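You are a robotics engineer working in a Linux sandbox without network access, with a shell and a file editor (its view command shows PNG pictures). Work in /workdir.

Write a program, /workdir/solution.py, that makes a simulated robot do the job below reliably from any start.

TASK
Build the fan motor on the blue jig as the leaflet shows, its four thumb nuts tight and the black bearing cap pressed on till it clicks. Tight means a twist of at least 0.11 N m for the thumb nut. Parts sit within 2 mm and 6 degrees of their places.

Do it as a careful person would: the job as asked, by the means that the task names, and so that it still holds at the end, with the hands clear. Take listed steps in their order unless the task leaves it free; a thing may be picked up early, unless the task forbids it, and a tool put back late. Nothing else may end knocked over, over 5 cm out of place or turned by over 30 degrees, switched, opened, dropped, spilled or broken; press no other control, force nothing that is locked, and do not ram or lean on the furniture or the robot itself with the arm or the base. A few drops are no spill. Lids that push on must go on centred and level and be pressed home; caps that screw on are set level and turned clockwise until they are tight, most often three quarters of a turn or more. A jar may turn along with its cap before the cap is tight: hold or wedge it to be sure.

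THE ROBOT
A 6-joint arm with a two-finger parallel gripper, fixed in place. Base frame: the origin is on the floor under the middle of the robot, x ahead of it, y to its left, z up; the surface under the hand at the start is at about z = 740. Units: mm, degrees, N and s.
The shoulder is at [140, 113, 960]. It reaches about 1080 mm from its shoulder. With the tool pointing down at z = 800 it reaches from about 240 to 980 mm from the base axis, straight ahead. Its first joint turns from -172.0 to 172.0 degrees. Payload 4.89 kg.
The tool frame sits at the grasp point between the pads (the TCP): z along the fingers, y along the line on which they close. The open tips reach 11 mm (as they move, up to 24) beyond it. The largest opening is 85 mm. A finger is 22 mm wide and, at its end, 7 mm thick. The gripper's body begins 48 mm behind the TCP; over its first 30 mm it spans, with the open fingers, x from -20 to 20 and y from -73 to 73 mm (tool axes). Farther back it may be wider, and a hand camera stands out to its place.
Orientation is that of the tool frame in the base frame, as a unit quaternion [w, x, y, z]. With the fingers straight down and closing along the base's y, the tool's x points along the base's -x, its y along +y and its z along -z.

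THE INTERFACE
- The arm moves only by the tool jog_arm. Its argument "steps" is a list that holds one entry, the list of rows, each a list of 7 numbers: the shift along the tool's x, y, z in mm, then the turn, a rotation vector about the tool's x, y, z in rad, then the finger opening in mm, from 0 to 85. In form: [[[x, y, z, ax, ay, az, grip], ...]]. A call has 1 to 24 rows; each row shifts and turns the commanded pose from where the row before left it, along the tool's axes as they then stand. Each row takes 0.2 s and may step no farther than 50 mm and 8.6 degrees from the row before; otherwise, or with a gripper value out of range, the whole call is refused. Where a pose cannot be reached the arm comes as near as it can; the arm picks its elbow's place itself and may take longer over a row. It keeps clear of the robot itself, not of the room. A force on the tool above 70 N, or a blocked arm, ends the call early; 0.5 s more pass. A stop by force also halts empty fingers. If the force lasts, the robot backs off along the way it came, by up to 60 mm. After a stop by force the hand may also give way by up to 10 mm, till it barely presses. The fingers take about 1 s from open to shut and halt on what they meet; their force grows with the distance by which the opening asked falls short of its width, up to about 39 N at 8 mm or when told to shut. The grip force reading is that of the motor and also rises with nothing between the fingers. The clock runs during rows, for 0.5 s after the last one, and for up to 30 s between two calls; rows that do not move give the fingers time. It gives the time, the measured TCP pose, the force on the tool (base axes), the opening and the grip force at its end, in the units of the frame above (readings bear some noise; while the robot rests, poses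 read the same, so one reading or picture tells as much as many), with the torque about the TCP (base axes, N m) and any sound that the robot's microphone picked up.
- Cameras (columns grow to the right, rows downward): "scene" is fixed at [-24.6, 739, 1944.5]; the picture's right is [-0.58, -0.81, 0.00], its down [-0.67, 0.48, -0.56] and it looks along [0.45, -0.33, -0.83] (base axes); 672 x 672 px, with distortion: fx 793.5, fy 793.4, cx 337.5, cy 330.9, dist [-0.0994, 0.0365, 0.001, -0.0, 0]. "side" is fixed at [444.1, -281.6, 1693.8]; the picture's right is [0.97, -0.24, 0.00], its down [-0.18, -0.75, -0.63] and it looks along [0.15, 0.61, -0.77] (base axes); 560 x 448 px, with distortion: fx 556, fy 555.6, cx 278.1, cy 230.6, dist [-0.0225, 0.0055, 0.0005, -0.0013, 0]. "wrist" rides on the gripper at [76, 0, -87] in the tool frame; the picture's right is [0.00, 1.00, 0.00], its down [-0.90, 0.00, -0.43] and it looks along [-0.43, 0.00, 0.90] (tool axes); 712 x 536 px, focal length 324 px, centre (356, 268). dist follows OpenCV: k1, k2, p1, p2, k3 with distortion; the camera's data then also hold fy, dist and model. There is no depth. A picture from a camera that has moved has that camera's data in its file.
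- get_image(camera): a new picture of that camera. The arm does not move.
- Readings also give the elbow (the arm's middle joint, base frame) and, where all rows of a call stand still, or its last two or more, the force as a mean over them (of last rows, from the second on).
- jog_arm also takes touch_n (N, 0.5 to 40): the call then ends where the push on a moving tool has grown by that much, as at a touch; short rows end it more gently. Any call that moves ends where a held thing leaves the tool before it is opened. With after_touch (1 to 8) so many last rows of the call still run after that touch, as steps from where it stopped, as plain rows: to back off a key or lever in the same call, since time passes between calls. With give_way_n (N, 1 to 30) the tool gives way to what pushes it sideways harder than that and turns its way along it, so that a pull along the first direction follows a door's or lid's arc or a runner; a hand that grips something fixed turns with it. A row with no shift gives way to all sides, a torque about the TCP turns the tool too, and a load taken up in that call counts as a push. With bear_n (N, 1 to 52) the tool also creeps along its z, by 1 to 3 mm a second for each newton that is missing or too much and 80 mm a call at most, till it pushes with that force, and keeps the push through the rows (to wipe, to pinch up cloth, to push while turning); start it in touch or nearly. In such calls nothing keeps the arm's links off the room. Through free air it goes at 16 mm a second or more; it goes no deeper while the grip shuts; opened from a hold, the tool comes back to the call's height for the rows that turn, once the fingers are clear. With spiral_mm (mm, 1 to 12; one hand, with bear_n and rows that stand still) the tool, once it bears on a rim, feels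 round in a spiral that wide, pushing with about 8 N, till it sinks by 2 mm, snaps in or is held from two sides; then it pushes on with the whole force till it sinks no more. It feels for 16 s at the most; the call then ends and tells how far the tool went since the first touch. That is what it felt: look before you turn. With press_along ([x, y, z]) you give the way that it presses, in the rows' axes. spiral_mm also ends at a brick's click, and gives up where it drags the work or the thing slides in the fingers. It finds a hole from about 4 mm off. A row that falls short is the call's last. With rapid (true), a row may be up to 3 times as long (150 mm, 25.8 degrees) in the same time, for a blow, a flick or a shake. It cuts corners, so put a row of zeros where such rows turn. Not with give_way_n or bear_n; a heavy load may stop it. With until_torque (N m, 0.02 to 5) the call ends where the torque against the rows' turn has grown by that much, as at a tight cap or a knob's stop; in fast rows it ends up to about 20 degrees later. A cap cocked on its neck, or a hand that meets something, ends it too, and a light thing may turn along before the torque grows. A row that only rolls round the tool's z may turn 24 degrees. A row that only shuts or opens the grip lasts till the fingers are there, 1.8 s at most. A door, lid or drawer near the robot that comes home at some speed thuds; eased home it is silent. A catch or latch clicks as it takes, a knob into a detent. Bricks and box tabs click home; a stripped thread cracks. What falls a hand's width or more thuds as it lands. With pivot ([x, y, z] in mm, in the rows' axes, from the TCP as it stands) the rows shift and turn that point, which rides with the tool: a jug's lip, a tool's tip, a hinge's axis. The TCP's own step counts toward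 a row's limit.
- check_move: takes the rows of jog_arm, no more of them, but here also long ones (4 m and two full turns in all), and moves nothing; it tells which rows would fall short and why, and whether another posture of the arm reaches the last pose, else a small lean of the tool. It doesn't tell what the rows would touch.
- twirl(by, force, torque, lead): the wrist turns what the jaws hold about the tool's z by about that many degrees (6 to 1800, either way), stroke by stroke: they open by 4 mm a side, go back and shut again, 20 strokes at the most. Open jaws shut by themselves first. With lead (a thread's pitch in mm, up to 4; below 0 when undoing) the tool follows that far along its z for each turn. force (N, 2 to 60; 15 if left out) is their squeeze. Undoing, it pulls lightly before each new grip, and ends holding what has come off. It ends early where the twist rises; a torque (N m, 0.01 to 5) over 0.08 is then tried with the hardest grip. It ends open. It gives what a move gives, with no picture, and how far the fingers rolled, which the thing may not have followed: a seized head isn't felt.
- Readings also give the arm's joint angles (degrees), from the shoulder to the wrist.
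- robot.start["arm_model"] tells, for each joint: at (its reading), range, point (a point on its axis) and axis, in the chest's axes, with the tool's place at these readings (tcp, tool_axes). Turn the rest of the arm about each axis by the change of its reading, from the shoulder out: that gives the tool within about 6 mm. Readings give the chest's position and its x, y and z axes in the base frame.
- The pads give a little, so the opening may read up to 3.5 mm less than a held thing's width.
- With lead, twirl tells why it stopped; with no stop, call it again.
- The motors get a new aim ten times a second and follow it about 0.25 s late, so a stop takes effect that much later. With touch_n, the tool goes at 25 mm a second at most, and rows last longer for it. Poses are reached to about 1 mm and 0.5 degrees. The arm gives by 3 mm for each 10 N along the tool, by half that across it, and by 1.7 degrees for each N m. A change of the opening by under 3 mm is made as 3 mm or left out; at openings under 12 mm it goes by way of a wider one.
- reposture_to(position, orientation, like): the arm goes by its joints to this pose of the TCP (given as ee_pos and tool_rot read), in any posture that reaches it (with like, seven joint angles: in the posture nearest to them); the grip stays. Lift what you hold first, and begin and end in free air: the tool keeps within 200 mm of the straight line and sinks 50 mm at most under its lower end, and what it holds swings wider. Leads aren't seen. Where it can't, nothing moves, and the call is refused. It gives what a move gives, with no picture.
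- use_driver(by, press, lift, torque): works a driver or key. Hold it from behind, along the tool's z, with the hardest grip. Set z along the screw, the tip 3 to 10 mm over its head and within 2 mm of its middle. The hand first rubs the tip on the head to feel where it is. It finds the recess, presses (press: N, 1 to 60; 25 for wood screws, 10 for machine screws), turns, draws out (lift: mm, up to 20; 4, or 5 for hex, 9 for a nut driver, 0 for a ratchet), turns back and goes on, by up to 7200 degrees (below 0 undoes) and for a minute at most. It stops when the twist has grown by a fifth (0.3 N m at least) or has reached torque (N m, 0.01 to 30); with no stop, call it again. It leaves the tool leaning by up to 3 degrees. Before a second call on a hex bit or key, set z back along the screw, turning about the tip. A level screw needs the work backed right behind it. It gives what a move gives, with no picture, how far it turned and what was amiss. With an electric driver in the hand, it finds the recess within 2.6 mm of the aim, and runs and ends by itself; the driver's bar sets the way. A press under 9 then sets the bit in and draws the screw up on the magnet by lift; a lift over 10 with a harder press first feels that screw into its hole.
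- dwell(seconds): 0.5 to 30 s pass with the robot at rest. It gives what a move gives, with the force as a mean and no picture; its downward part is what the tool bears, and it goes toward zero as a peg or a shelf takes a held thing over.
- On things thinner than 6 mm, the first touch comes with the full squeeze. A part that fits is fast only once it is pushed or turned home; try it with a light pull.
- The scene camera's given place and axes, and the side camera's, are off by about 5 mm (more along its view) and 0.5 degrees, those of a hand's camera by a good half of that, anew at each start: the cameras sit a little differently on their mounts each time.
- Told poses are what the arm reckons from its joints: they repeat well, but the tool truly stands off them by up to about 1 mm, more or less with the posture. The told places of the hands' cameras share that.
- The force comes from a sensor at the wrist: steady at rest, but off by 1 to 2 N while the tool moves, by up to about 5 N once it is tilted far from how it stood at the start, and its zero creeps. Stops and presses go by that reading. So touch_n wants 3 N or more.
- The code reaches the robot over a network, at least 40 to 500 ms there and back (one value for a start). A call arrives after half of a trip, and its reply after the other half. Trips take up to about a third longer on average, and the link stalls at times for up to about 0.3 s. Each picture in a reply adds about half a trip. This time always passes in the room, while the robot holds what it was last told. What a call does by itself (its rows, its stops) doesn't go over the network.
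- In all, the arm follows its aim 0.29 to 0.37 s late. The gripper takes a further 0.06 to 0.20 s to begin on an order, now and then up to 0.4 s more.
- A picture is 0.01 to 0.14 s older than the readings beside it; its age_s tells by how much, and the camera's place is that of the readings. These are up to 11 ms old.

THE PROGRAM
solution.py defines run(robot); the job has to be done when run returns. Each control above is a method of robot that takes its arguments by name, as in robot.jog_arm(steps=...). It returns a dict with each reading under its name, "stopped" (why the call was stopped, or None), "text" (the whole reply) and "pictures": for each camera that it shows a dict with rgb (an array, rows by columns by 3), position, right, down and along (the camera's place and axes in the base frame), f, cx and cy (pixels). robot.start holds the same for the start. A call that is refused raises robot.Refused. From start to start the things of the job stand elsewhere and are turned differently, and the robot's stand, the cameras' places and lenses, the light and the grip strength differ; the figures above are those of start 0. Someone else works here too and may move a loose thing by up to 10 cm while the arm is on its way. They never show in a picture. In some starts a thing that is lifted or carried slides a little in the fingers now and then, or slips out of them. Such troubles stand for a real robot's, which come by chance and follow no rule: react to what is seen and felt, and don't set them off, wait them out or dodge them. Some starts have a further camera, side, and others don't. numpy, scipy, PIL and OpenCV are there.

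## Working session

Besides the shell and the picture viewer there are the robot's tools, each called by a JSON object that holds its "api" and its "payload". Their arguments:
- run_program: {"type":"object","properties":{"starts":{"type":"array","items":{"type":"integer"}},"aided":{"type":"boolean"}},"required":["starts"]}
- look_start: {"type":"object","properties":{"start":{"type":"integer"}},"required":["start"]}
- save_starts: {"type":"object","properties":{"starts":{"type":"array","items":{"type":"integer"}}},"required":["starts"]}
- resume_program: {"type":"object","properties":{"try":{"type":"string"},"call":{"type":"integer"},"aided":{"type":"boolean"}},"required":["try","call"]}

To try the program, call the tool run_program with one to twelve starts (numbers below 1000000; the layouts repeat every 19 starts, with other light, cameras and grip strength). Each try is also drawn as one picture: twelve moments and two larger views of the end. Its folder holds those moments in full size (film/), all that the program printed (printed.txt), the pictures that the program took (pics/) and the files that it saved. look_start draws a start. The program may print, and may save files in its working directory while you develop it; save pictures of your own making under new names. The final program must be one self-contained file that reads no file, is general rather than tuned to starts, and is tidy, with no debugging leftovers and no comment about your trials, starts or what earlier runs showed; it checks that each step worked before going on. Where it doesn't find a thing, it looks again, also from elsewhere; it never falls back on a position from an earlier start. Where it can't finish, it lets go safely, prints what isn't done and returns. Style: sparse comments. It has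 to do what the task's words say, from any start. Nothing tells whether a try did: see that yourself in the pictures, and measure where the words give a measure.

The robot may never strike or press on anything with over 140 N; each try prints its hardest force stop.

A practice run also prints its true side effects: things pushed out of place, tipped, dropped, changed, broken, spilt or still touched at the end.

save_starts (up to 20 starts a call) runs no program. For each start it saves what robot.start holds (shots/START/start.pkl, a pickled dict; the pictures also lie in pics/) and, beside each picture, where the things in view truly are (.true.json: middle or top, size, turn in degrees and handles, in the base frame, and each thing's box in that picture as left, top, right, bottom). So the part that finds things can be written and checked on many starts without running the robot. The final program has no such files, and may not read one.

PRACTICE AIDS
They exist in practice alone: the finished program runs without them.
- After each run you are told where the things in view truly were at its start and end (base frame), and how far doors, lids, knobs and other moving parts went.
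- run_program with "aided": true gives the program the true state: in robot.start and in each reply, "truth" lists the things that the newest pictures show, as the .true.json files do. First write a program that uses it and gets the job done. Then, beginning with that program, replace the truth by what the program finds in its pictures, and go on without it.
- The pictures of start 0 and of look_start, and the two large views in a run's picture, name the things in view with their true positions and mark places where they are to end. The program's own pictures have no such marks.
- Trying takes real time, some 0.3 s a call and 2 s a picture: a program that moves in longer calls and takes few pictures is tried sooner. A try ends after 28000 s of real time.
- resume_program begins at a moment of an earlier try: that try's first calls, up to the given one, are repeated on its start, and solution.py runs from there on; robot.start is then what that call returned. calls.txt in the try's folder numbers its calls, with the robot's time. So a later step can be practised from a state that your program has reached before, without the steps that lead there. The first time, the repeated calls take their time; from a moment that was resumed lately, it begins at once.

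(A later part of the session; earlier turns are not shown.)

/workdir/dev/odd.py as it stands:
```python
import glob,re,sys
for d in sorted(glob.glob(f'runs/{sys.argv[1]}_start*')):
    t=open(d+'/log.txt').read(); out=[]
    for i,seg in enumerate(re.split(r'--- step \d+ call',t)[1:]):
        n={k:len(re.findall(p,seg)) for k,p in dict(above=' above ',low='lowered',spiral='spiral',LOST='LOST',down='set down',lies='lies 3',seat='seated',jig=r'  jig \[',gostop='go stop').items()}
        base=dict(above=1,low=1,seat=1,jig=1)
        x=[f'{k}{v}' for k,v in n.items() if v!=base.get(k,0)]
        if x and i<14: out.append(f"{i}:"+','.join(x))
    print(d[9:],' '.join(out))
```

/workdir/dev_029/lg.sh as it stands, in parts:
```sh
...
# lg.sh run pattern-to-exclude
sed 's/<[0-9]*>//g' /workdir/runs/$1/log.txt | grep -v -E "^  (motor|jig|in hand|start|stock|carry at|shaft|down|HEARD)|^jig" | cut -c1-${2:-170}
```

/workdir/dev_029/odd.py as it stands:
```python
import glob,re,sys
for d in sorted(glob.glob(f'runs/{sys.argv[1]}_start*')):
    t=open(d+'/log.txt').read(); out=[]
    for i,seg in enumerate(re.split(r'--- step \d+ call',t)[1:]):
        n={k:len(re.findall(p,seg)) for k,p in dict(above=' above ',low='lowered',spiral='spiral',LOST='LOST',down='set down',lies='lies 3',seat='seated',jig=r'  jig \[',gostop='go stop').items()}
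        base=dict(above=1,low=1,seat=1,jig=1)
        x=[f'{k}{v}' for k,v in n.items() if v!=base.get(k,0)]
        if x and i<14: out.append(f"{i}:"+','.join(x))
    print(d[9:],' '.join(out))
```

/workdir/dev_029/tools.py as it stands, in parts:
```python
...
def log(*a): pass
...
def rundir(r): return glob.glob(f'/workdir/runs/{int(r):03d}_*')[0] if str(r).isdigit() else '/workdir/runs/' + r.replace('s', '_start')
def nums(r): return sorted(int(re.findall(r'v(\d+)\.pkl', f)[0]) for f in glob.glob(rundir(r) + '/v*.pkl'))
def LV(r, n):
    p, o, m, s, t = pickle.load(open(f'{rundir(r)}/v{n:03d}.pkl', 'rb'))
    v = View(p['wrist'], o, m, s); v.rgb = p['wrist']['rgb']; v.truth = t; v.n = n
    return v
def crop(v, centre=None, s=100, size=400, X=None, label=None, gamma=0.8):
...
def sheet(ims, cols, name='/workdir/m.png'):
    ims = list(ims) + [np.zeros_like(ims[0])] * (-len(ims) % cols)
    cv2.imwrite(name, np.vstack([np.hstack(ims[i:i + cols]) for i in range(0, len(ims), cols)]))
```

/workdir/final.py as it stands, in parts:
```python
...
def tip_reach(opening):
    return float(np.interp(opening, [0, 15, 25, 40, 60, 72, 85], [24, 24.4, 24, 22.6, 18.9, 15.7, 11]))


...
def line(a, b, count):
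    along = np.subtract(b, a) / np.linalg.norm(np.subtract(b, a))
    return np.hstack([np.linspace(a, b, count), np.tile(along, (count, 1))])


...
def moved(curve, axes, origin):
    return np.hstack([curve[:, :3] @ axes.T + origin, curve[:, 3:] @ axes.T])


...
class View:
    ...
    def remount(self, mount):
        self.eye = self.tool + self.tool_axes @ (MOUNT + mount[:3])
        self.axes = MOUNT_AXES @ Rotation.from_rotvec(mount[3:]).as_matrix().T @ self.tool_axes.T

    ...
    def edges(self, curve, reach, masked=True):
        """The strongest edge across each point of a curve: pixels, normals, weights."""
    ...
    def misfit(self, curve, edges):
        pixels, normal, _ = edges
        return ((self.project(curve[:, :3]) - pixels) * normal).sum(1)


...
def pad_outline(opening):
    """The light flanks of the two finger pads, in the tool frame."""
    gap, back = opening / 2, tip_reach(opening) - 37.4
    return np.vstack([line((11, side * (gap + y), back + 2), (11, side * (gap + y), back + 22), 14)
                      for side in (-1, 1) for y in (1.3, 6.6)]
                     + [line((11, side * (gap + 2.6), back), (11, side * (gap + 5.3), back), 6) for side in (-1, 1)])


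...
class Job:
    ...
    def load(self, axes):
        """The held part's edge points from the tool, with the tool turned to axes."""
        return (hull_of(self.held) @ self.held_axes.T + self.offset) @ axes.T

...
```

{"api": "run_program", "payload": {"starts": [102,107,112,113,114,115,116,117,118,119,120,121], "aided": true}}

```text
start 102: the program ran to its end; ended at 776 s after 445 calls; force stops 0; side effects: none; picture: runs/030_start102/film.png
truly, at the start (base frame, mm): motor jig middle [820.0, 215.0, 752.0], turned -90.0 degrees; rear end shield middle [739.0, 406.0, 776.0], turned -82.0 degrees; wound stator middle [846.0, 421.0, 762.0], turned -82.0 degrees; rotor middle [856.0, -30.0, 798.0], turned -90.0 degrees; spacer sleeve middle [856.0, 32.0, 749.0], turned -90.0 degrees; front end shield middle [833.0, 516.0, 754.0], turned -82.0 degrees; felt oil ring middle [701.0, 522.0, 750.0], turned -82.0 degrees; bronze bush middle [790.0, 32.0, 753.0], turned -90.0 degrees; felt oil ring middle [751.0, 481.0, 750.0], turned -82.0 degrees; bronze bush middle [790.0, -30.0, 753.0], turned -90.0 degrees; bearing cap middle [856.0, -92.0, 754.0], turned -90.0 degrees; thumb nut middle [724.0, 32.0, 751.0], turned -90.0 degrees; thumb nut middle [724.0, -30.0, 751.0], turned -90.0 degrees; thumb nut middle [724.0, -92.0, 751.0], turned -90.0 degrees; thumb nut middle [790.0, -92.0, 751.0], turned -90.0 degrees; rotor tray middle [790.0, -30.0, 751.0], turned -90.0 degrees
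truly, at the end (base frame, mm): motor jig middle [820.0, 215.0, 752.0], turned -90.0 degrees; rear end shield middle [820.0, 215.0, 790.0], turned -91.0 degrees; wound stator middle [820.0, 215.0, 790.0], turned -91.0 degrees; rotor middle [820.0, 215.0, 815.0], turned -91.0 degrees; spacer sleeve middle [820.0, 215.0, 806.0], turned -91.0 degrees; front end shield middle [820.0, 215.0, 810.0], turned -91.0 degrees; felt oil ring middle [820.0, 215.0, 821.0], turned -81.0 degrees; bronze bush middle [820.0, 215.0, 770.0], turned -91.0 degrees; felt oil ring middle [820.0, 215.0, 767.0], turned -77.0 degrees; bronze bush middle [820.0, 215.0, 824.0], turned -91.0 degrees; bearing cap middle [820.0, 215.0, 826.0], turned -77.0 degrees; thumb nut middle [843.0, 192.0, 822.0], turned -128.0 degrees; thumb nut middle [797.0, 238.0, 822.0], turned -129.0 degrees; thumb nut middle [797.0, 192.0, 822.0], turned -42.0 degrees; thumb nut middle [843.0, 238.0, 822.0], turned -45.0 degrees; motor leaflet middle [1094.0, 244.0, 873.0], turned -88.0 degrees
OK 14

start 107: the program ran to its end; ended at 734 s after 427 calls; force stops 0; side effects: none; picture: runs/030_start107/film.png
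truly, at the start (base frame, mm): motor jig middle [670.0, 265.0, 752.0], turned -90.0 degrees; rear end shield middle [569.0, 481.0, 776.0], turned -92.0 degrees; wound stator middle [677.0, 478.0, 762.0], turned -92.0 degrees; rotor middle [706.0, 20.0, 798.0], turned -90.0 degrees; spacer sleeve middle [706.0, 82.0, 749.0], turned -90.0 degrees; front end shield middle [680.0, 574.0, 754.0], turned -92.0 degrees; felt oil ring middle [551.0, 601.0, 750.0], turned -92.0 degrees; bronze bush middle [640.0, 82.0, 753.0], turned -90.0 degrees; felt oil ring middle [593.0, 552.0, 750.0], turned -92.0 degrees; bronze bush middle [640.0, 20.0, 753.0], turned -90.0 degrees; bearing cap middle [706.0, -42.0, 754.0], turned -90.0 degrees; thumb nut middle [574.0, 82.0, 751.0], turned -90.0 degrees; thumb nut middle [574.0, 20.0, 751.0], turned -90.0 degrees; thumb nut middle [574.0, -42.0, 751.0], turned -90.0 degrees; thumb nut middle [640.0, -42.0, 751.0], turned -90.0 degrees; motor casting tray middle [625.0, 527.0, 746.0], turned -92.0 degrees
truly, at the end (base frame, mm): motor jig middle [670.0, 265.0, 752.0], turned -90.0 degrees; rear end shield middle [670.0, 265.0, 790.0], turned -90.0 degrees; wound stator middle [669.0, 265.0, 790.0], turned -90.0 degrees; rotor middle [669.0, 265.0, 815.0], turned -77.0 degrees; spacer sleeve middle [669.0, 266.0, 806.0], turned -79.0 degrees; front end shield middle [669.0, 265.0, 810.0], turned -90.0 degrees; felt oil ring middle [669.0, 265.0, 821.0], turned -88.0 degrees; bronze bush middle [669.0, 265.0, 770.0], turned -89.0 degrees; felt oil ring middle [669.0, 265.0, 767.0], turned -89.0 degrees; bronze bush middle [669.0, 265.0, 824.0], turned -85.0 degrees; bearing cap middle [669.0, 265.0, 826.0], turned -104.0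 degrees; thumb nut middle [693.0, 242.0, 822.0], turned -131.0 degrees; thumb nut middle [647.0, 288.0, 822.0], turned -132.0 degrees; thumb nut middle [647.0, 242.0, 822.0], turned -46.0 degrees; thumb nut middle [693.0, 288.0, 822.0], turned -48.0 degrees; motor leaflet middle [942.0, 257.0, 873.0], turned -97.0 degrees
OK 14

start 112: the program ran to its end; ended at 850 s after 432 calls; force stops 0; side effects: none; picture: runs/030_start112/film.png
truly, at the start (base frame, mm): motor jig middle [620.0, 215.0, 752.0], turned -90.0 degrees; rear end shield middle [520.0, 431.0, 776.0], turned -95.0 degrees; wound stator middle [627.0, 422.0, 762.0], turned -95.0 degrees; rotor middle [656.0, -30.0, 798.0], turned -90.0 degrees; spacer sleeve middle [656.0, 32.0, 749.0], turned -90.0 degrees; front end shield middle [636.0, 517.0, 754.0], turned -95.0 degrees; felt oil ring middle [509.0, 553.0, 750.0], turned -95.0 degrees; bronze bush middle [590.0, 32.0, 753.0], turned -90.0 degrees; felt oil ring middle [548.0, 501.0, 750.0], turned -95.0 degrees; bronze bush middle [590.0, -30.0, 753.0], turned -90.0 degrees; bearing cap middle [656.0, -92.0, 754.0], turned -90.0 degrees; thumb nut middle [524.0, 32.0, 751.0], turned -90.0 degrees; thumb nut middle [524.0, -30.0, 751.0], turned -90.0 degrees; thumb nut middle [524.0, -92.0, 751.0], turned -90.0 degrees; thumb nut middle [590.0, -92.0, 751.0], turned -90.0 degrees; motor casting tray middle [578.0, 474.0, 746.0], turned -95.0 degrees
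truly, at the end (base frame, mm): motor jig middle [620.0, 215.0, 752.0], turned -90.0 degrees; rear end shield middle [620.0, 215.0, 790.0], turned -90.0 degrees; wound stator middle [620.0, 215.0, 790.0], turned -90.0 degrees; rotor middle [620.0, 215.0, 815.0], turned -90.0 degrees; spacer sleeve middle [621.0, 215.0, 806.0], turned -90.0 degrees; front end shield middle [620.0, 215.0, 810.0], turned -90.0 degrees; felt oil ring middle [620.0, 215.0, 821.0], turned -97.0 degrees; bronze bush middle [620.0, 215.0, 770.0], turned -112.0 degrees; felt oil ring middle [620.0, 215.0, 767.0], turned -105.0 degrees; bronze bush middle [620.0, 215.0, 824.0], turned -90.0 degrees; bearing cap middle [620.0, 215.0, 826.0], turned -92.0 degrees; thumb nut middle [643.0, 192.0, 822.0], turned -143.0 degrees; thumb nut middle [597.0, 238.0, 822.0], turned -129.0 degrees; thumb nut middle [597.0, 192.0, 822.0], turned -49.0 degrees; thumb nut middle [643.0, 238.0, 822.0], turned -50.0 degrees; motor leaflet middle [911.0, 210.0, 873.0], turned -81.0 degrees
OK 14

start 113: the program ran to its end; ended at 871 s after 427 calls; force stops 0; side effects: none; picture: runs/030_start113/film.png
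truly, at the start (base frame, mm): motor jig middle [770.0, 265.0, 752.0], turned -90.0 degrees; rear end shield middle [667.0, 468.0, 776.0], turned -101.0 degrees; wound stator middle [773.0, 448.0, 762.0], turned -101.0 degrees; rotor middle [804.0, 18.0, 798.0], turned -88.0 degrees; spacer sleeve middle [802.0, 79.0, 749.0], turned -88.0 degrees; front end shield middle [790.0, 543.0, 754.0], turned -101.0 degrees; felt oil ring middle [667.0, 590.0, 750.0], turned -101.0 degrees; bronze bush middle [736.0, 77.0, 753.0], turned -88.0 degrees; felt oil ring middle [701.0, 535.0, 750.0], turned -101.0 degrees; bronze bush middle [738.0, 15.0, 753.0], turned -88.0 degrees; bearing cap middle [806.0, -44.0, 754.0], turned -88.0 degrees; thumb nut middle [670.0, 75.0, 751.0], turned -88.0 degrees; thumb nut middle [672.0, 13.0, 751.0], turned -88.0 degrees; thumb nut middle [674.0, -49.0, 751.0], turned -88.0 degrees; thumb nut middle [740.0, -47.0, 751.0], turned -88.0 degrees; rotor tray middle [738.0, 15.0, 751.0], turned -88.0 degrees
truly, at the end (base frame, mm): motor jig middle [770.0, 265.0, 752.0], turned -90.0 degrees; rear end shield middle [770.0, 265.0, 790.0], turned -91.0 degrees; wound stator middle [769.0, 265.0, 790.0], turned -91.0 degrees; rotor middle [770.0, 265.0, 815.0], turned -89.0 degrees; spacer sleeve middle [770.0, 265.0, 806.0], turned -88.0 degrees; front end shield middle [770.0, 265.0, 810.0], turned -91.0 degrees; felt oil ring middle [770.0, 264.0, 821.0], turned -106.0 degrees; bronze bush middle [770.0, 265.0, 770.0], turned -89.0 degrees; felt oil ring middle [770.0, 265.0, 767.0], turned -105.0 degrees; bronze bush middle [770.0, 264.0, 824.0], turned -89.0 degrees; bearing cap middle [770.0, 265.0, 826.0], turned -88.0 degrees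; thumb nut middle [793.0, 242.0, 822.0], turned -119.0 degrees; thumb nut middle [747.0, 288.0, 822.0], turned -113.0 degrees; thumb nut middle [747.0, 242.0, 822.0], turned -37.0 degrees; thumb nut middle [793.0, 288.0, 822.0], turned -42.0 degrees; motor leaflet middle [1063.0, 283.0, 873.0], turned -84.0 degrees
OK 14

start 114: the program ran to its end; ended at 851 s after 479 calls; force stops 0; side effects: none; picture: runs/030_start114/film.png
truly, at the start (base frame, mm): motor jig middle [670.0, 365.0, 752.0], turned -90.0 degrees; rear end shield middle [568.0, 571.0, 776.0], turned -95.0 degrees; wound stator middle [676.0, 561.0, 762.0], turned -95.0 degrees; rotor middle [706.0, 120.0, 798.0], turned -90.0 degrees; spacer sleeve middle [706.0, 182.0, 749.0], turned -90.0 degrees; front end shield middle [685.0, 656.0, 754.0], turned -95.0 degrees; felt oil ring middle [558.0, 693.0, 750.0], turned -95.0 degrees; bronze bush middle [640.0, 182.0, 753.0], turned -90.0 degrees; felt oil ring middle [597.0, 641.0, 750.0], turned -95.0 degrees; bronze bush middle [640.0, 120.0, 753.0], turned -90.0 degrees; bearing cap middle [706.0, 58.0, 754.0], turned -90.0 degrees; thumb nut middle [574.0, 182.0, 751.0], turned -90.0 degrees; thumb nut middle [574.0, 120.0, 751.0], turned -90.0 degrees; thumb nut middle [574.0, 58.0, 751.0], turned -90.0 degrees; thumb nut middle [640.0, 58.0, 751.0], turned -90.0 degrees
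truly, at the end (base frame, mm): motor jig middle [670.0, 365.0, 752.0], turned -90.0 degrees; rear end shield middle [670.0, 365.0, 790.0], turned -91.0 degrees; wound stator middle [670.0, 365.0, 790.0], turned -91.0 degrees; rotor middle [670.0, 365.0, 815.0], turned -91.0 degrees; spacer sleeve middle [670.0, 366.0, 806.0], turned -90.0 degrees; front end shield middle [670.0, 365.0, 810.0], turned -91.0 degrees; felt oil ring middle [670.0, 365.0, 821.0], turned -102.0 degrees; bronze bush middle [670.0, 365.0, 770.0], turned -90.0 degrees; felt oil ring middle [670.0, 365.0, 767.0], turned -96.0 degrees; bronze bush middle [670.0, 365.0, 824.0], turned -91.0 degrees; bearing cap middle [670.0, 365.0, 826.0], turned -91.0 degrees; thumb nut middle [692.0, 342.0, 822.0], turned -130.0 degrees; thumb nut middle [647.0, 388.0, 822.0], turned -131.0 degrees; thumb nut middle [647.0, 342.0, 822.0], turned -138.0 degrees; thumb nut middle [693.0, 388.0, 822.0], turned -4.0 degrees; motor leaflet middle [948.0, 393.0, 873.0], turned -78.0 degrees
OK 14

start 115: the program ran to its end; ended at 741 s after 433 calls; force stops 0; side effects: none; picture: runs/030_start115/film.png
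truly, at the start (base frame, mm): motor jig middle [720.0, 265.0, 752.0], turned -90.0 degrees; rear end shield middle [630.0, 461.0, 776.0], turned -93.0 degrees; wound stator middle [738.0, 456.0, 762.0], turned -93.0 degrees; rotor middle [756.0, 20.0, 798.0], turned -90.0 degrees; spacer sleeve middle [756.0, 82.0, 749.0], turned -90.0 degrees; front end shield middle [743.0, 552.0, 754.0], turned -93.0 degrees; felt oil ring middle [614.0, 582.0, 750.0], turned -93.0 degrees; bronze bush middle [690.0, 82.0, 753.0], turned -90.0 degrees; felt oil ring middle [656.0, 532.0, 750.0], turned -93.0 degrees; bronze bush middle [690.0, 20.0, 753.0], turned -90.0 degrees; bearing cap middle [756.0, -42.0, 754.0], turned -90.0 degrees; thumb nut middle [624.0, 82.0, 751.0], turned -90.0 degrees; thumb nut middle [624.0, 20.0, 751.0], turned -90.0 degrees; thumb nut middle [624.0, -42.0, 751.0], turned -90.0 degrees; thumb nut middle [690.0, -42.0, 751.0], turned -90.0 degrees; motor casting tray middle [687.0, 506.0, 746.0], turned -93.0 degrees
truly, at the end (base frame, mm): motor jig middle [720.0, 265.0, 752.0], turned -90.0 degrees; rear end shield middle [720.0, 265.0, 790.0], turned -91.0 degrees; wound stator middle [719.0, 265.0, 790.0], turned -91.0 degrees; rotor middle [720.0, 265.0, 815.0], turned -90.0 degrees; spacer sleeve middle [719.0, 265.0, 806.0], turned -90.0 degrees; front end shield middle [720.0, 265.0, 810.0], turned -91.0 degrees; felt oil ring middle [719.0, 264.0, 821.0], turned -96.0 degrees; bronze bush middle [720.0, 265.0, 770.0], turned -93.0 degrees; felt oil ring middle [720.0, 265.0, 767.0], turned -93.0 degrees; bronze bush middle [720.0, 265.0, 824.0], turned -90.0 degrees; bearing cap middle [719.0, 265.0, 826.0], turned -78.0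 degrees; thumb nut middle [743.0, 242.0, 822.0], turned -127.0 degrees; thumb nut middle [697.0, 288.0, 822.0], turned -132.0 degrees; thumb nut middle [697.0, 242.0, 822.0], turned -45.0 degrees; thumb nut middle [743.0, 288.0, 822.0], turned -35.0 degrees; motor leaflet middle [1020.0, 281.0, 873.0], turned -86.0 degrees
OK 14

start 116: the program ran to its end; ended at 783 s after 460 calls; force stops 0; side effects: none; picture: runs/030_start116/film.png
truly, at the start (base frame, mm): motor jig middle [670.0, 265.0, 752.0], turned -90.0 degrees; rear end shield middle [585.0, 451.0, 776.0], turned -84.0 degrees; wound stator middle [693.0, 462.0, 762.0], turned -84.0 degrees; rotor middle [706.0, 20.0, 798.0], turned -90.0 degrees; spacer sleeve middle [706.0, 82.0, 749.0], turned -90.0 degrees; front end shield middle [683.0, 558.0, 754.0], turned -84.0 degrees; felt oil ring middle [551.0, 568.0, 750.0], turned -84.0 degrees; bronze bush middle [640.0, 82.0, 753.0], turned -90.0 degrees; felt oil ring middle [600.0, 525.0, 750.0], turned -84.0 degrees; bronze bush middle [640.0, 20.0, 753.0], turned -90.0 degrees; bearing cap middle [706.0, -42.0, 754.0], turned -90.0 degrees; thumb nut middle [574.0, 82.0, 751.0], turned -90.0 degrees; thumb nut middle [574.0, 20.0, 751.0], turned -90.0 degrees; thumb nut middle [574.0, -42.0, 751.0], turned -90.0 degrees; thumb nut middle [640.0, -42.0, 751.0], turned -90.0 degrees; rotor tray middle [640.0, 20.0, 751.0], turned -90.0 degrees
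truly, at the end (base frame, mm): motor jig middle [670.0, 265.0, 752.0], turned -90.0 degrees; rear end shield middle [670.0, 265.0, 790.0], turned 89.0 degrees; wound stator middle [669.0, 265.0, 790.0], turned -91.0 degrees; rotor middle [670.0, 265.0, 815.0], turned -91.0 degrees; spacer sleeve middle [670.0, 265.0, 806.0], turned -90.0 degrees; front end shield middle [670.0, 265.0, 810.0], turned -91.0 degrees; felt oil ring middle [670.0, 265.0, 821.0], turned -89.0 degrees; bronze bush middle [670.0, 265.0, 770.0], turned -90.0 degrees; bronze bush middle [670.0, 266.0, 824.0], turned -90.0 degrees; bearing cap middle [670.0, 265.0, 826.0], turned -91.0 degrees; thumb nut middle [693.0, 242.0, 822.0], turned -126.0 degrees; thumb nut middle [647.0, 288.0, 822.0], turned -128.0 degrees; thumb nut middle [647.0, 242.0, 822.0], turned -41.0 degrees; thumb nut middle [693.0, 288.0, 822.0], turned -44.0 degrees; rotor tray middle [640.0, 20.0, 751.0], turned -90.0 degrees; motor leaflet middle [982.0, 244.0, 873.0], turned -91.0 degrees
OK 14

start 117: the program ran to its end; ended at 791 s after 429 calls; force stops 0; side effects: none; picture: runs/030_start117/film.png
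truly, at the start (base frame, mm): motor jig middle [670.0, 215.0, 752.0], turned -90.0 degrees; rear end shield middle [579.0, 426.0, 776.0], turned -95.0 degrees; wound stator middle [686.0, 417.0, 762.0], turned -95.0 degrees; rotor middle [706.0, -30.0, 798.0], turned -90.0 degrees; spacer sleeve middle [706.0, 32.0, 749.0], turned -90.0 degrees; front end shield middle [694.0, 513.0, 754.0], turned -95.0 degrees; felt oil ring middle [566.0, 547.0, 750.0], turned -95.0 degrees; bronze bush middle [640.0, 32.0, 753.0], turned -90.0 degrees; felt oil ring middle [606.0, 496.0, 750.0], turned -95.0 degrees; bronze bush middle [640.0, -30.0, 753.0], turned -90.0 degrees; bearing cap middle [706.0, -92.0, 754.0], turned -90.0 degrees; thumb nut middle [574.0, 32.0, 751.0], turned -90.0 degrees; thumb nut middle [574.0, -30.0, 751.0], turned -90.0 degrees; thumb nut middle [574.0, -92.0, 751.0], turned -90.0 degrees; thumb nut middle [640.0, -92.0, 751.0], turned -90.0 degrees; rotor tray middle [640.0, -30.0, 751.0], turned -90.0 degrees
truly, at the end (base frame, mm): motor jig middle [670.0, 215.0, 752.0], turned -90.0 degrees; rear end shield middle [670.0, 215.0, 790.0], turned -91.0 degrees; wound stator middle [670.0, 214.0, 790.0], turned -91.0 degrees; rotor middle [670.0, 214.0, 815.0], turned -91.0 degrees; spacer sleeve middle [670.0, 214.0, 806.0], turned -91.0 degrees; front end shield middle [670.0, 214.0, 810.0], turned -91.0 degrees; felt oil ring middle [671.0, 214.0, 821.0], turned -95.0 degrees; bronze bush middle [670.0, 214.0, 770.0], turned -91.0 degrees; felt oil ring middle [670.0, 214.0, 767.0], turned -96.0 degrees; bronze bush middle [670.0, 214.0, 824.0], turned -91.0 degrees; bearing cap middle [670.0, 214.0, 826.0], turned -91.0 degrees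; thumb nut middle [693.0, 192.0, 822.0], turned -126.0 degrees; thumb nut middle [647.0, 238.0, 822.0], turned -123.0 degrees; thumb nut middle [647.0, 192.0, 822.0], turned -79.0 degrees; thumb nut middle [693.0, 238.0, 822.0], turned -41.0 degrees; motor leaflet middle [976.0, 235.0, 873.0], turned -95.0 degrees
OK 14

start 118: the program ran to its end; ended at 395 s after 214 calls; force stops 0; side effects: none; picture: runs/030_start118/film.png
truly, at the start (base frame, mm): motor jig middle [820.0, 315.0, 752.0], turned -90.0 degrees; rear end shield middle [712.0, 512.0, 776.0], turned -102.0 degrees; wound stator middle [817.0, 488.0, 762.0], turned -102.0 degrees; rotor middle [856.0, 70.0, 798.0], turned -90.0 degrees; spacer sleeve middle [856.0, 132.0, 749.0], turned -90.0 degrees; front end shield middle [838.0, 582.0, 754.0], turned -102.0 degrees; felt oil ring middle [716.0, 634.0, 750.0], turned -102.0 degrees; bronze bush middle [790.0, 132.0, 753.0], turned -90.0 degrees; felt oil ring middle [749.0, 577.0, 750.0], turned -102.0 degrees; bronze bush middle [790.0, 70.0, 753.0], turned -90.0 degrees; bearing cap middle [856.0, 8.0, 754.0], turned -90.0 degrees; thumb nut middle [724.0, 132.0, 751.0], turned -90.0 degrees; thumb nut middle [724.0, 70.0, 751.0], turned -90.0 degrees; thumb nut middle [724.0, 8.0, 751.0], turned -90.0 degrees; thumb nut middle [790.0, 8.0, 751.0], turned -90.0 degrees
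truly, at the end (base frame, mm): motor jig middle [820.0, 315.0, 752.0], turned -90.0 degrees; rear end shield middle [712.0, 512.0, 776.0], turned -102.0 degrees; wound stator middle [817.0, 488.0, 762.0], turned -102.0 degrees; rotor middle [856.0, 70.0, 798.0], turned -90.0 degrees; spacer sleeve middle [856.0, 132.0, 749.0], turned -90.0 degrees; front end shield middle [838.0, 582.0, 754.0], turned -102.0 degrees; felt oil ring middle [716.0, 634.0, 750.0], turned -102.0 degrees; bronze bush middle [790.0, 132.0, 753.0], turned -90.0 degrees; felt oil ring middle [749.0, 577.0, 750.0], turned -102.0 degrees; bronze bush middle [790.0, 70.0, 753.0], turned -90.0 degrees; bearing cap middle [856.0, 8.0, 754.0], turned -90.0 degrees; thumb nut middle [724.0, 132.0, 751.0], turned -90.0 degrees; thumb nut middle [724.0, 70.0, 751.0], turned -90.0 degrees; thumb nut middle [724.0, 8.0, 751.0], turned -90.0 degrees; thumb nut middle [790.0, 8.0, 751.0], turned -90.0 degrees; motor casting tray middle [775.0, 547.0, 746.0], turned -102.0 degrees
FAIL 0 Trouble('the rear end shield could not be fitted')

start 119: the program ran to its end; ended at 943 s after 473 calls; force stops 0; side effects: none; picture: runs/030_start119/film.png
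truly, at the start (base frame, mm): motor jig middle [820.0, 315.0, 752.0], turned -90.0 degrees; rear end shield middle [730.0, 513.0, 776.0], turned -86.0 degrees; wound stator middle [837.0, 519.0, 762.0], turned -86.0 degrees; rotor middle [856.0, 70.0, 798.0], turned -90.0 degrees; spacer sleeve middle [856.0, 132.0, 749.0], turned -90.0 degrees; front end shield middle [831.0, 615.0, 754.0], turned -86.0 degrees; felt oil ring middle [700.0, 631.0, 750.0], turned -86.0 degrees; bronze bush middle [790.0, 132.0, 753.0], turned -90.0 degrees; felt oil ring middle [747.0, 586.0, 750.0], turned -86.0 degrees; bronze bush middle [790.0, 70.0, 753.0], turned -90.0 degrees; bearing cap middle [856.0, 8.0, 754.0], turned -90.0 degrees; thumb nut middle [724.0, 132.0, 751.0], turned -90.0 degrees; thumb nut middle [724.0, 70.0, 751.0], turned -90.0 degrees; thumb nut middle [724.0, 8.0, 751.0], turned -90.0 degrees; thumb nut middle [790.0, 8.0, 751.0], turned -90.0 degrees; rotor tray middle [790.0, 70.0, 751.0], turned -90.0 degrees
truly, at the end (base frame, mm): motor jig middle [820.0, 315.0, 752.0], turned -90.0 degrees; rear end shield middle [820.0, 315.0, 790.0], turned -91.0 degrees; wound stator middle [820.0, 316.0, 790.0], turned -91.0 degrees; rotor middle [820.0, 316.0, 815.0], turned -91.0 degrees; spacer sleeve middle [820.0, 316.0, 806.0], turned -91.0 degrees; front end shield middle [820.0, 316.0, 810.0], turned -91.0 degrees; felt oil ring middle [820.0, 316.0, 821.0], turned -83.0 degrees; bronze bush middle [820.0, 316.0, 770.0], turned -90.0 degrees; felt oil ring middle [820.0, 315.0, 767.0], turned -86.0 degrees; bronze bush middle [820.0, 316.0, 824.0], turned -91.0 degrees; bearing cap middle [820.0, 316.0, 826.0], turned -91.0 degrees; thumb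 nut middle [843.0, 292.0, 822.0], turned 139.0 degrees; thumb nut middle [797.0, 338.0, 822.0], turned -127.0 degrees; thumb nut middle [797.0, 292.0, 822.0], turned -137.0 degrees; thumb nut middle [843.0, 338.0, 822.0], turned -38.0 degrees; motor leaflet middle [1098.0, 284.0, 873.0], turned -102.0 degrees
OK 14

start 120: the program ran to its end; ended at 829 s after 440 calls; force stops 0; side effects: none; picture: runs/030_start120/film.png
truly, at the start (base frame, mm): motor jig middle [720.0, 215.0, 752.0], turned -90.0 degrees; rear end shield middle [632.0, 410.0, 776.0], turned -93.0 degrees; wound stator middle [739.0, 404.0, 762.0], turned -93.0 degrees; rotor middle [756.0, -49.0, 798.0], turned -89.0 degrees; spacer sleeve middle [755.0, 13.0, 749.0], turned -89.0 degrees; front end shield middle [745.0, 500.0, 754.0], turned -93.0 degrees; felt oil ring middle [617.0, 531.0, 750.0], turned -93.0 degrees; bronze bush middle [689.0, 12.0, 753.0], turned -89.0 degrees; felt oil ring middle [658.0, 481.0, 750.0], turned -93.0 degrees; bronze bush middle [690.0, -50.0, 753.0], turned -89.0 degrees; bearing cap middle [757.0, -111.0, 754.0], turned -89.0 degrees; thumb nut middle [623.0, 11.0, 751.0], turned -89.0 degrees; thumb nut middle [624.0, -51.0, 751.0], turned -89.0 degrees; thumb nut middle [625.0, -113.0, 751.0], turned -89.0 degrees; thumb nut middle [691.0, -112.0, 751.0], turned -89.0 degrees; rotor tray middle [690.0, -50.0, 751.0], turned -89.0 degrees
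truly, at the end (base frame, mm): motor jig middle [720.0, 215.0, 752.0], turned -90.0 degrees; rear end shield middle [720.0, 215.0, 790.0], turned -91.0 degrees; wound stator middle [720.0, 216.0, 790.0], turned -91.0 degrees; rotor middle [719.0, 216.0, 815.0], turned -90.0 degrees; spacer sleeve middle [719.0, 216.0, 806.0], turned -90.0 degrees; front end shield middle [720.0, 216.0, 810.0], turned -91.0 degrees; felt oil ring middle [719.0, 216.0, 821.0], turned -95.0 degrees; bronze bush middle [719.0, 215.0, 770.0], turned -90.0 degrees; felt oil ring middle [719.0, 215.0, 767.0], turned -93.0 degrees; bronze bush middle [719.0, 216.0, 824.0], turned -90.0 degrees; bearing cap middle [720.0, 216.0, 826.0], turned -90.0 degrees; thumb nut middle [742.0, 192.0, 822.0], turned -126.0 degrees; thumb nut middle [697.0, 238.0, 822.0], turned -127.0 degrees; thumb nut middle [696.0, 192.0, 822.0], turned -42.0 degrees; thumb nut middle [743.0, 238.0, 822.0], turned -46.0 degrees; motor leaflet middle [1032.0, 244.0, 873.0], turned -89.0 degrees
OK 14

start 121: the program ran to its end; ended at 1215 s after 577 calls; force stops 0; side effects: none; picture: runs/030_start121/film.png
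truly, at the start (base frame, mm): motor jig middle [820.0, 215.0, 752.0], turned -90.0 degrees; rear end shield middle [739.0, 406.0, 776.0], turned -82.0 degrees; wound stator middle [846.0, 421.0, 762.0], turned -82.0 degrees; rotor middle [856.0, -30.0, 798.0], turned -90.0 degrees; spacer sleeve middle [856.0, 32.0, 749.0], turned -90.0 degrees; front end shield middle [833.0, 516.0, 754.0], turned -82.0 degrees; felt oil ring middle [701.0, 522.0, 750.0], turned -82.0 degrees; bronze bush middle [790.0, 32.0, 753.0], turned -90.0 degrees; felt oil ring middle [751.0, 481.0, 750.0], turned -82.0 degrees; bronze bush middle [790.0, -30.0, 753.0], turned -90.0 degrees; bearing cap middle [856.0, -92.0, 754.0], turned -90.0 degrees; thumb nut middle [724.0, 32.0, 751.0], turned -90.0 degrees; thumb nut middle [724.0, -30.0, 751.0], turned -90.0 degrees; thumb nut middle [724.0, -92.0, 751.0], turned -90.0 degrees; thumb nut middle [790.0, -92.0, 751.0], turned -90.0 degrees
truly, at the end (base frame, mm): motor jig middle [731.0, 247.0, 752.0], turned -88.0 degrees; rear end shield middle [731.0, 247.0, 790.0], turned -89.0 degrees; wound stator middle [730.0, 247.0, 790.0], turned -89.0 degrees; rotor middle [731.0, 248.0, 815.0], turned -89.0 degrees; spacer sleeve middle [731.0, 248.0, 806.0], turned -89.0 degrees; front end shield middle [731.0, 247.0, 810.0], turned -89.0 degrees; felt oil ring middle [731.0, 247.0, 767.0], turned -74.0 degrees; bronze bush middle [731.0, 248.0, 770.0], turned -89.0 degrees; felt oil ring middle [731.0, 248.0, 821.0], turned -77.0 degrees; bronze bush middle [731.0, 248.0, 824.0], turned -89.0 degrees; bearing cap middle [731.0, 247.0, 826.0], turned -89.0 degrees; thumb nut middle [754.0, 224.0, 822.0], turned -124.0 degrees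; thumb nut middle [707.0, 270.0, 822.0], turned -122.0 degrees; thumb nut middle [753.0, 270.0, 822.0], turned -41.0 degrees; thumb nut middle [708.0, 224.0, 822.0], turned -34.0 degrees; motor casting tray middle [786.0, 461.0, 746.0], turned -82.0 degrees
OK 14
```

```bash
cd /workdir; python3 dev/odd.py 030; sed 's/  */ /g;s/\[np.*//' runs/030_start118/log.txt | cut -c1-190 | head -24; grep -h -c hanging runs/030*/log.txt | tr '\n' ' '
```

```text
start102 0:spiral1 6:above2,down1,jig2
start107 13:spiral1
start112 13:spiral1
start113 0:spiral1 3:spiral1
start114 0:spiral1 5:spiral1 8:above2,LOST1,lies1,jig2,gostop1 9:above2,jig2 10:above2,LOST1,lies1,jig2,gostop1
start115 10:above2,jig2
start116 0:above2,LOST1,down1,lies2,jig2,gostop1
start117 8:gostop1
start118 0:above10,low0,lies10,seat0,jig10
start119 3:above2,spiral1,down1,jig2 6:above2,down1,jig2 11:gostop1
start120 
start121 1:above2,LOST1,lies17,jig2,gostop1 3:spiral1 4:above2 6:above2,down1,jig2 11:low2,jig2
<2><4><6><8><10><12>jig [820.86 315. 769.76 -0.06] mount [ -2. 4.83 -10.6 ] [-0.39 -0.18 0.19] share 0.97 shift [ 0.92 0.03 -0.13]
<14> stock [('nut', 724, 8), ('slee', 856, 132), ('nut', 790, 8), ('bush', 790, 70), ('bush', 790, 132), ('roto', 856, 70), ('cap', 856, 8), ('ring', 726, 70), ('ring', 726, 133)]
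<16> stock [('shie', 837, 582), ('stat', 817, 488), ('shie', 712, 512), ('ring', 749, 578), ('ring', 716, 634)]
<18>--- step 0 call 18 t 35.1
<20> jig [-0.47 0.1 0. -0.03] 0.9 
 motor [0. 0. 0. 0.] 0.9
<22> stock [('shie', 838, 582), ('shie', 712, 512), ('stat', 817, 488), ('ring', 749, 577), ('ring', 716, 634)]
rear end shield above [711.74 511.6 756.2 -12.52] 0.93 [true [712.0, 512.0] foot -25.9 yaw -102.0 tilt 0]
<25> down [-12.52 -0. 0. ] 72 [ 0.69 -0.04 0. 0.05] 0.72 
<27> gripped 0.0 32.8 [-0.6 0.26 26.91] 0.74
<31> stock [('shie', 837, 582), ('shie', 711, 512), ('stat', 816, 488), ('ring', 748, 577), ('ring', 716, 634)]
<33><35><37> lies 3 0.32 [687.07 510.69 800.36] [ 0.95 -0.24 -0.22] [true [712.0, 512.0] foot -25.9 yaw -102.0 tilt 0]
<39> jig [0.05 0.23 0. 0.01] 0.89 
 motor [0. 0. 0. 0.] 0.89
<41> stock [('shie', 838, 582), ('shie', 712, 512), ('stat', 817, 488), ('ring', 749, 577), ('ring', 716, 634)]
rear end shield above [711.58 511.63 756.2 -12.42] 0.92 [true [712.0, 512.0] foot -25.9 yaw -102.0 tilt 0]
<44> down [-12.42 -0. 0. ] 72 [ 0.72 -0.16 0. -0.23] 0.74 
<46> gripped 0.0 34.0 [-0.8 -0.13 27.17] 0.75
<50> stock [('shie', 837, 582), ('shie', 711, 511), ('stat', 816, 488), ('ring', 748, 577), ('ring', 715, 633)]
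<52><54><56> lies 3 0.32 [687.02 510.55 799.62] [ 0.94 -0.24 -0.22] [true [712.0, 512.0] foot -25.9 yaw -102.0 tilt 0]
<58> jig [ 0.28 0.04 0. -0.01] 0.88 
 motor [0. 0. 0. 0.] 0.88
<60> stock [('shie', 838, 582), ('shie', 712, 511), ('stat', 817, 488), ('ring', 749, 577), ('ring', 716, 633)]
rear end shield above [711.64 511.4 756.2 -12.43] 0.94 [true [712.0, 512.0] foot -25.9 yaw -102.0 tilt 0]
0 0 0 0 0 0 0 0 0 0 0 0 
```

```bash
cd /workdir; grep -h "^<.*jig \[.*mount" runs/02[5-9]*/log.txt runs/030*/log.txt | sed 's/<[0-9]*>//g;s/  */ /g' | awk '{print}' | sed 's/jig \[[^ ]* [^ ]* //;s/ shift.*//' | sort -u | cut -c1-90 | column -c 200 | head -30
cat > dev/s5.py <<'E'
exec(open('/workdir/dev/tools.py').read())
ims=[]
for r in ('030s118','030s119'):
    v=LV(r,4); v.remount(LV(r,14).__dict__.get('m',pickle.load(open(rundir(r)+'/v014.pkl','rb'))[2]))
    X=moved(pad_outline(v.opening),v.tool_axes,v.tool)
    ims.append(crop(v,[356,370],s=230,size=750,X=X))
sheet(ims,2)
E
python3 dev/s5.py
```

```text
bash: column: command not found
```

View /workdir/m.png

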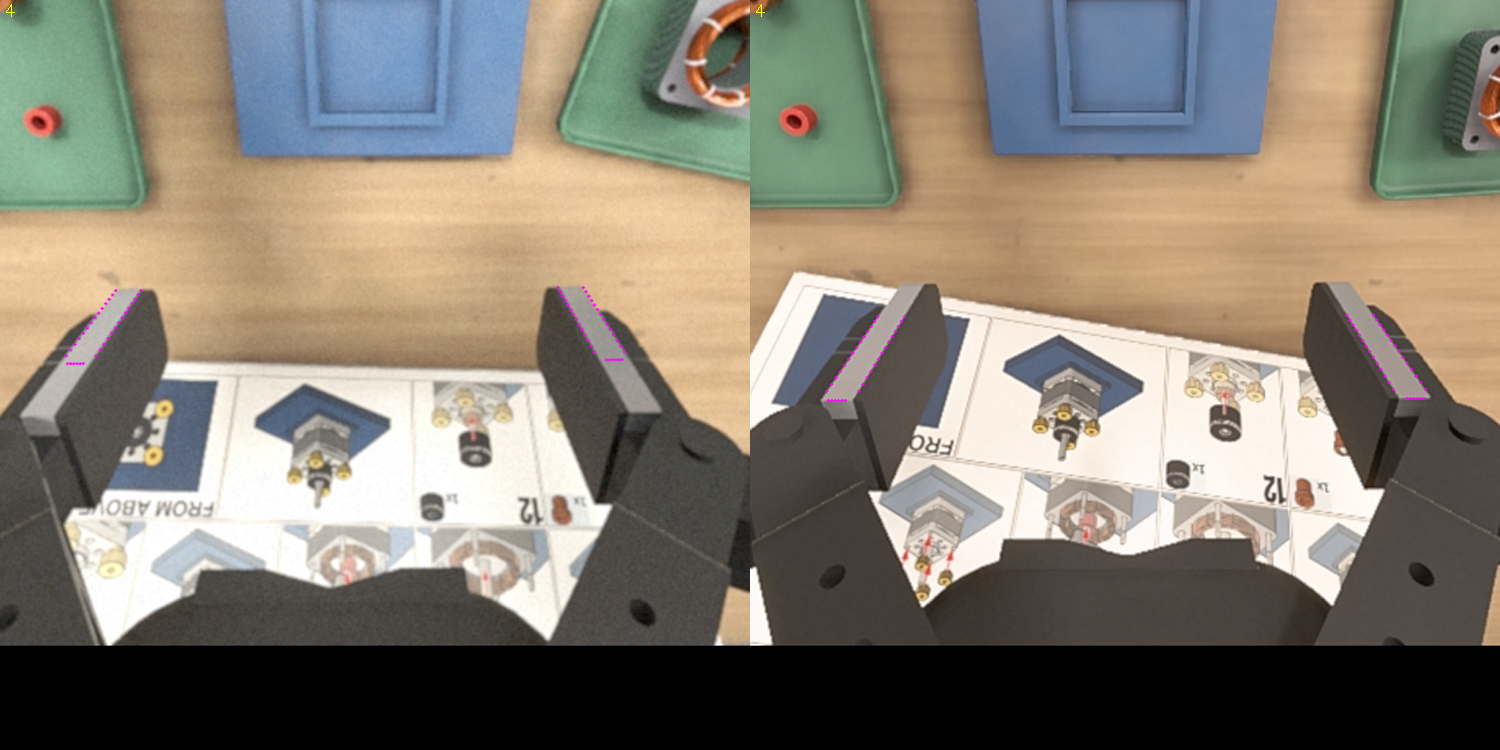

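```bash
cd /workdir; cat > dev/s9.py <<'E'
exec(open('/workdir/dev/tools.py').read())
from multiprocessing import Pool
seen={}
for d in sorted(glob.glob('runs/02[5-9]_start*')+glob.glob('runs/030_start*')):
    l=open(d+'/log.txt').readline()
    if 'mount' in l: seen[d.split('start')[1]]=(d[5:].replace('_start','s'),[int(n) for n in re.findall(r'<(\d+)>',l)][-5:], l)
def one(a):
    r,ns,l=a
    mount=pickle.load(open(rundir(r)+f'/v{[n for n in nums(r) if n>ns[-1]][0]:03d}.pkl','rb'))[2].copy()
    jz=float(re.search(r'jig \[([^\]]*)\]',l).group(1).split()[2])
    if r=='030s118': mount[2]+=12.2; jz-=12.2
    views=[LV(r,n) for n in ns]
    gap,back=views[0].opening/2,tip_reach(views[0].opening)-37.4
    def short(x,z): return np.vstack([line((x,s*(gap+2.6),z),(x,s*(gap+5.3),z),6) for s in (-1,1)])
    ds=np.arange(-20,20.1,0.5); out=[]
    for d in ds:
        m=mount.copy(); m[2]+=d; row=[]
        for v in views: v.remount(m)
        for z in (back,back+37.4):
            sc=0
            for v in views:
                c=moved(short(11,z),v.tool_axes,v.tool); e=v.edges(c,2,False); sc+=(e[2]*np.exp(-v.misfit(c,e)**2)).mean()/5
            row.append(sc)
        out.append(row)
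    return r,mount[:3],jz,np.array(out)
with Pool(4) as p: R=p.map(one,list(seen.values()))
print(len(R),'mount z',np.round([r[1][2] for r in R],1)); print('jig z',np.round([r[2] for r in R],1))
im=np.hstack([np.array([r[3][:,k] for r in R]) for k in (0,1)])
cv2.imwrite('/workdir/m.png',cv2.resize(np.uint8(im*255),None,fx=8,fy=12,interpolation=cv2.INTER_NEAREST))
E
OMP_NUM_THREADS=1 python3 dev/s9.py
```

```text
37 mount z [ 6.3 -3.9 -0.6 -0.  -4.6  0.5 -4.   1.7  3.1  0.3  0.3  0.7 -0.3  4.7  1.7  8.1  1.9  5.   1.6 -7.3  8.5  3.4  5.7 -2.9 -2.9  0.1 -5.   1.2  0.4  1.2  4.  -0.1 -0.7  1.6 -3.5  1.6  3.4]
jig z [757.5 757.7 757.5 757.8 757.2 757.2 757.8 757.5 757.6 757.4 757.5 757.8 758.  757.2 757.1 757.3 757.5 757.6 757.7 756.3 757.7 757.  758.6 757.5 757.5 757.6 757.4 757.2 758.4 757.6 757.5 757.4 757.3
 757.6 757.6 757.8 757.6]
```

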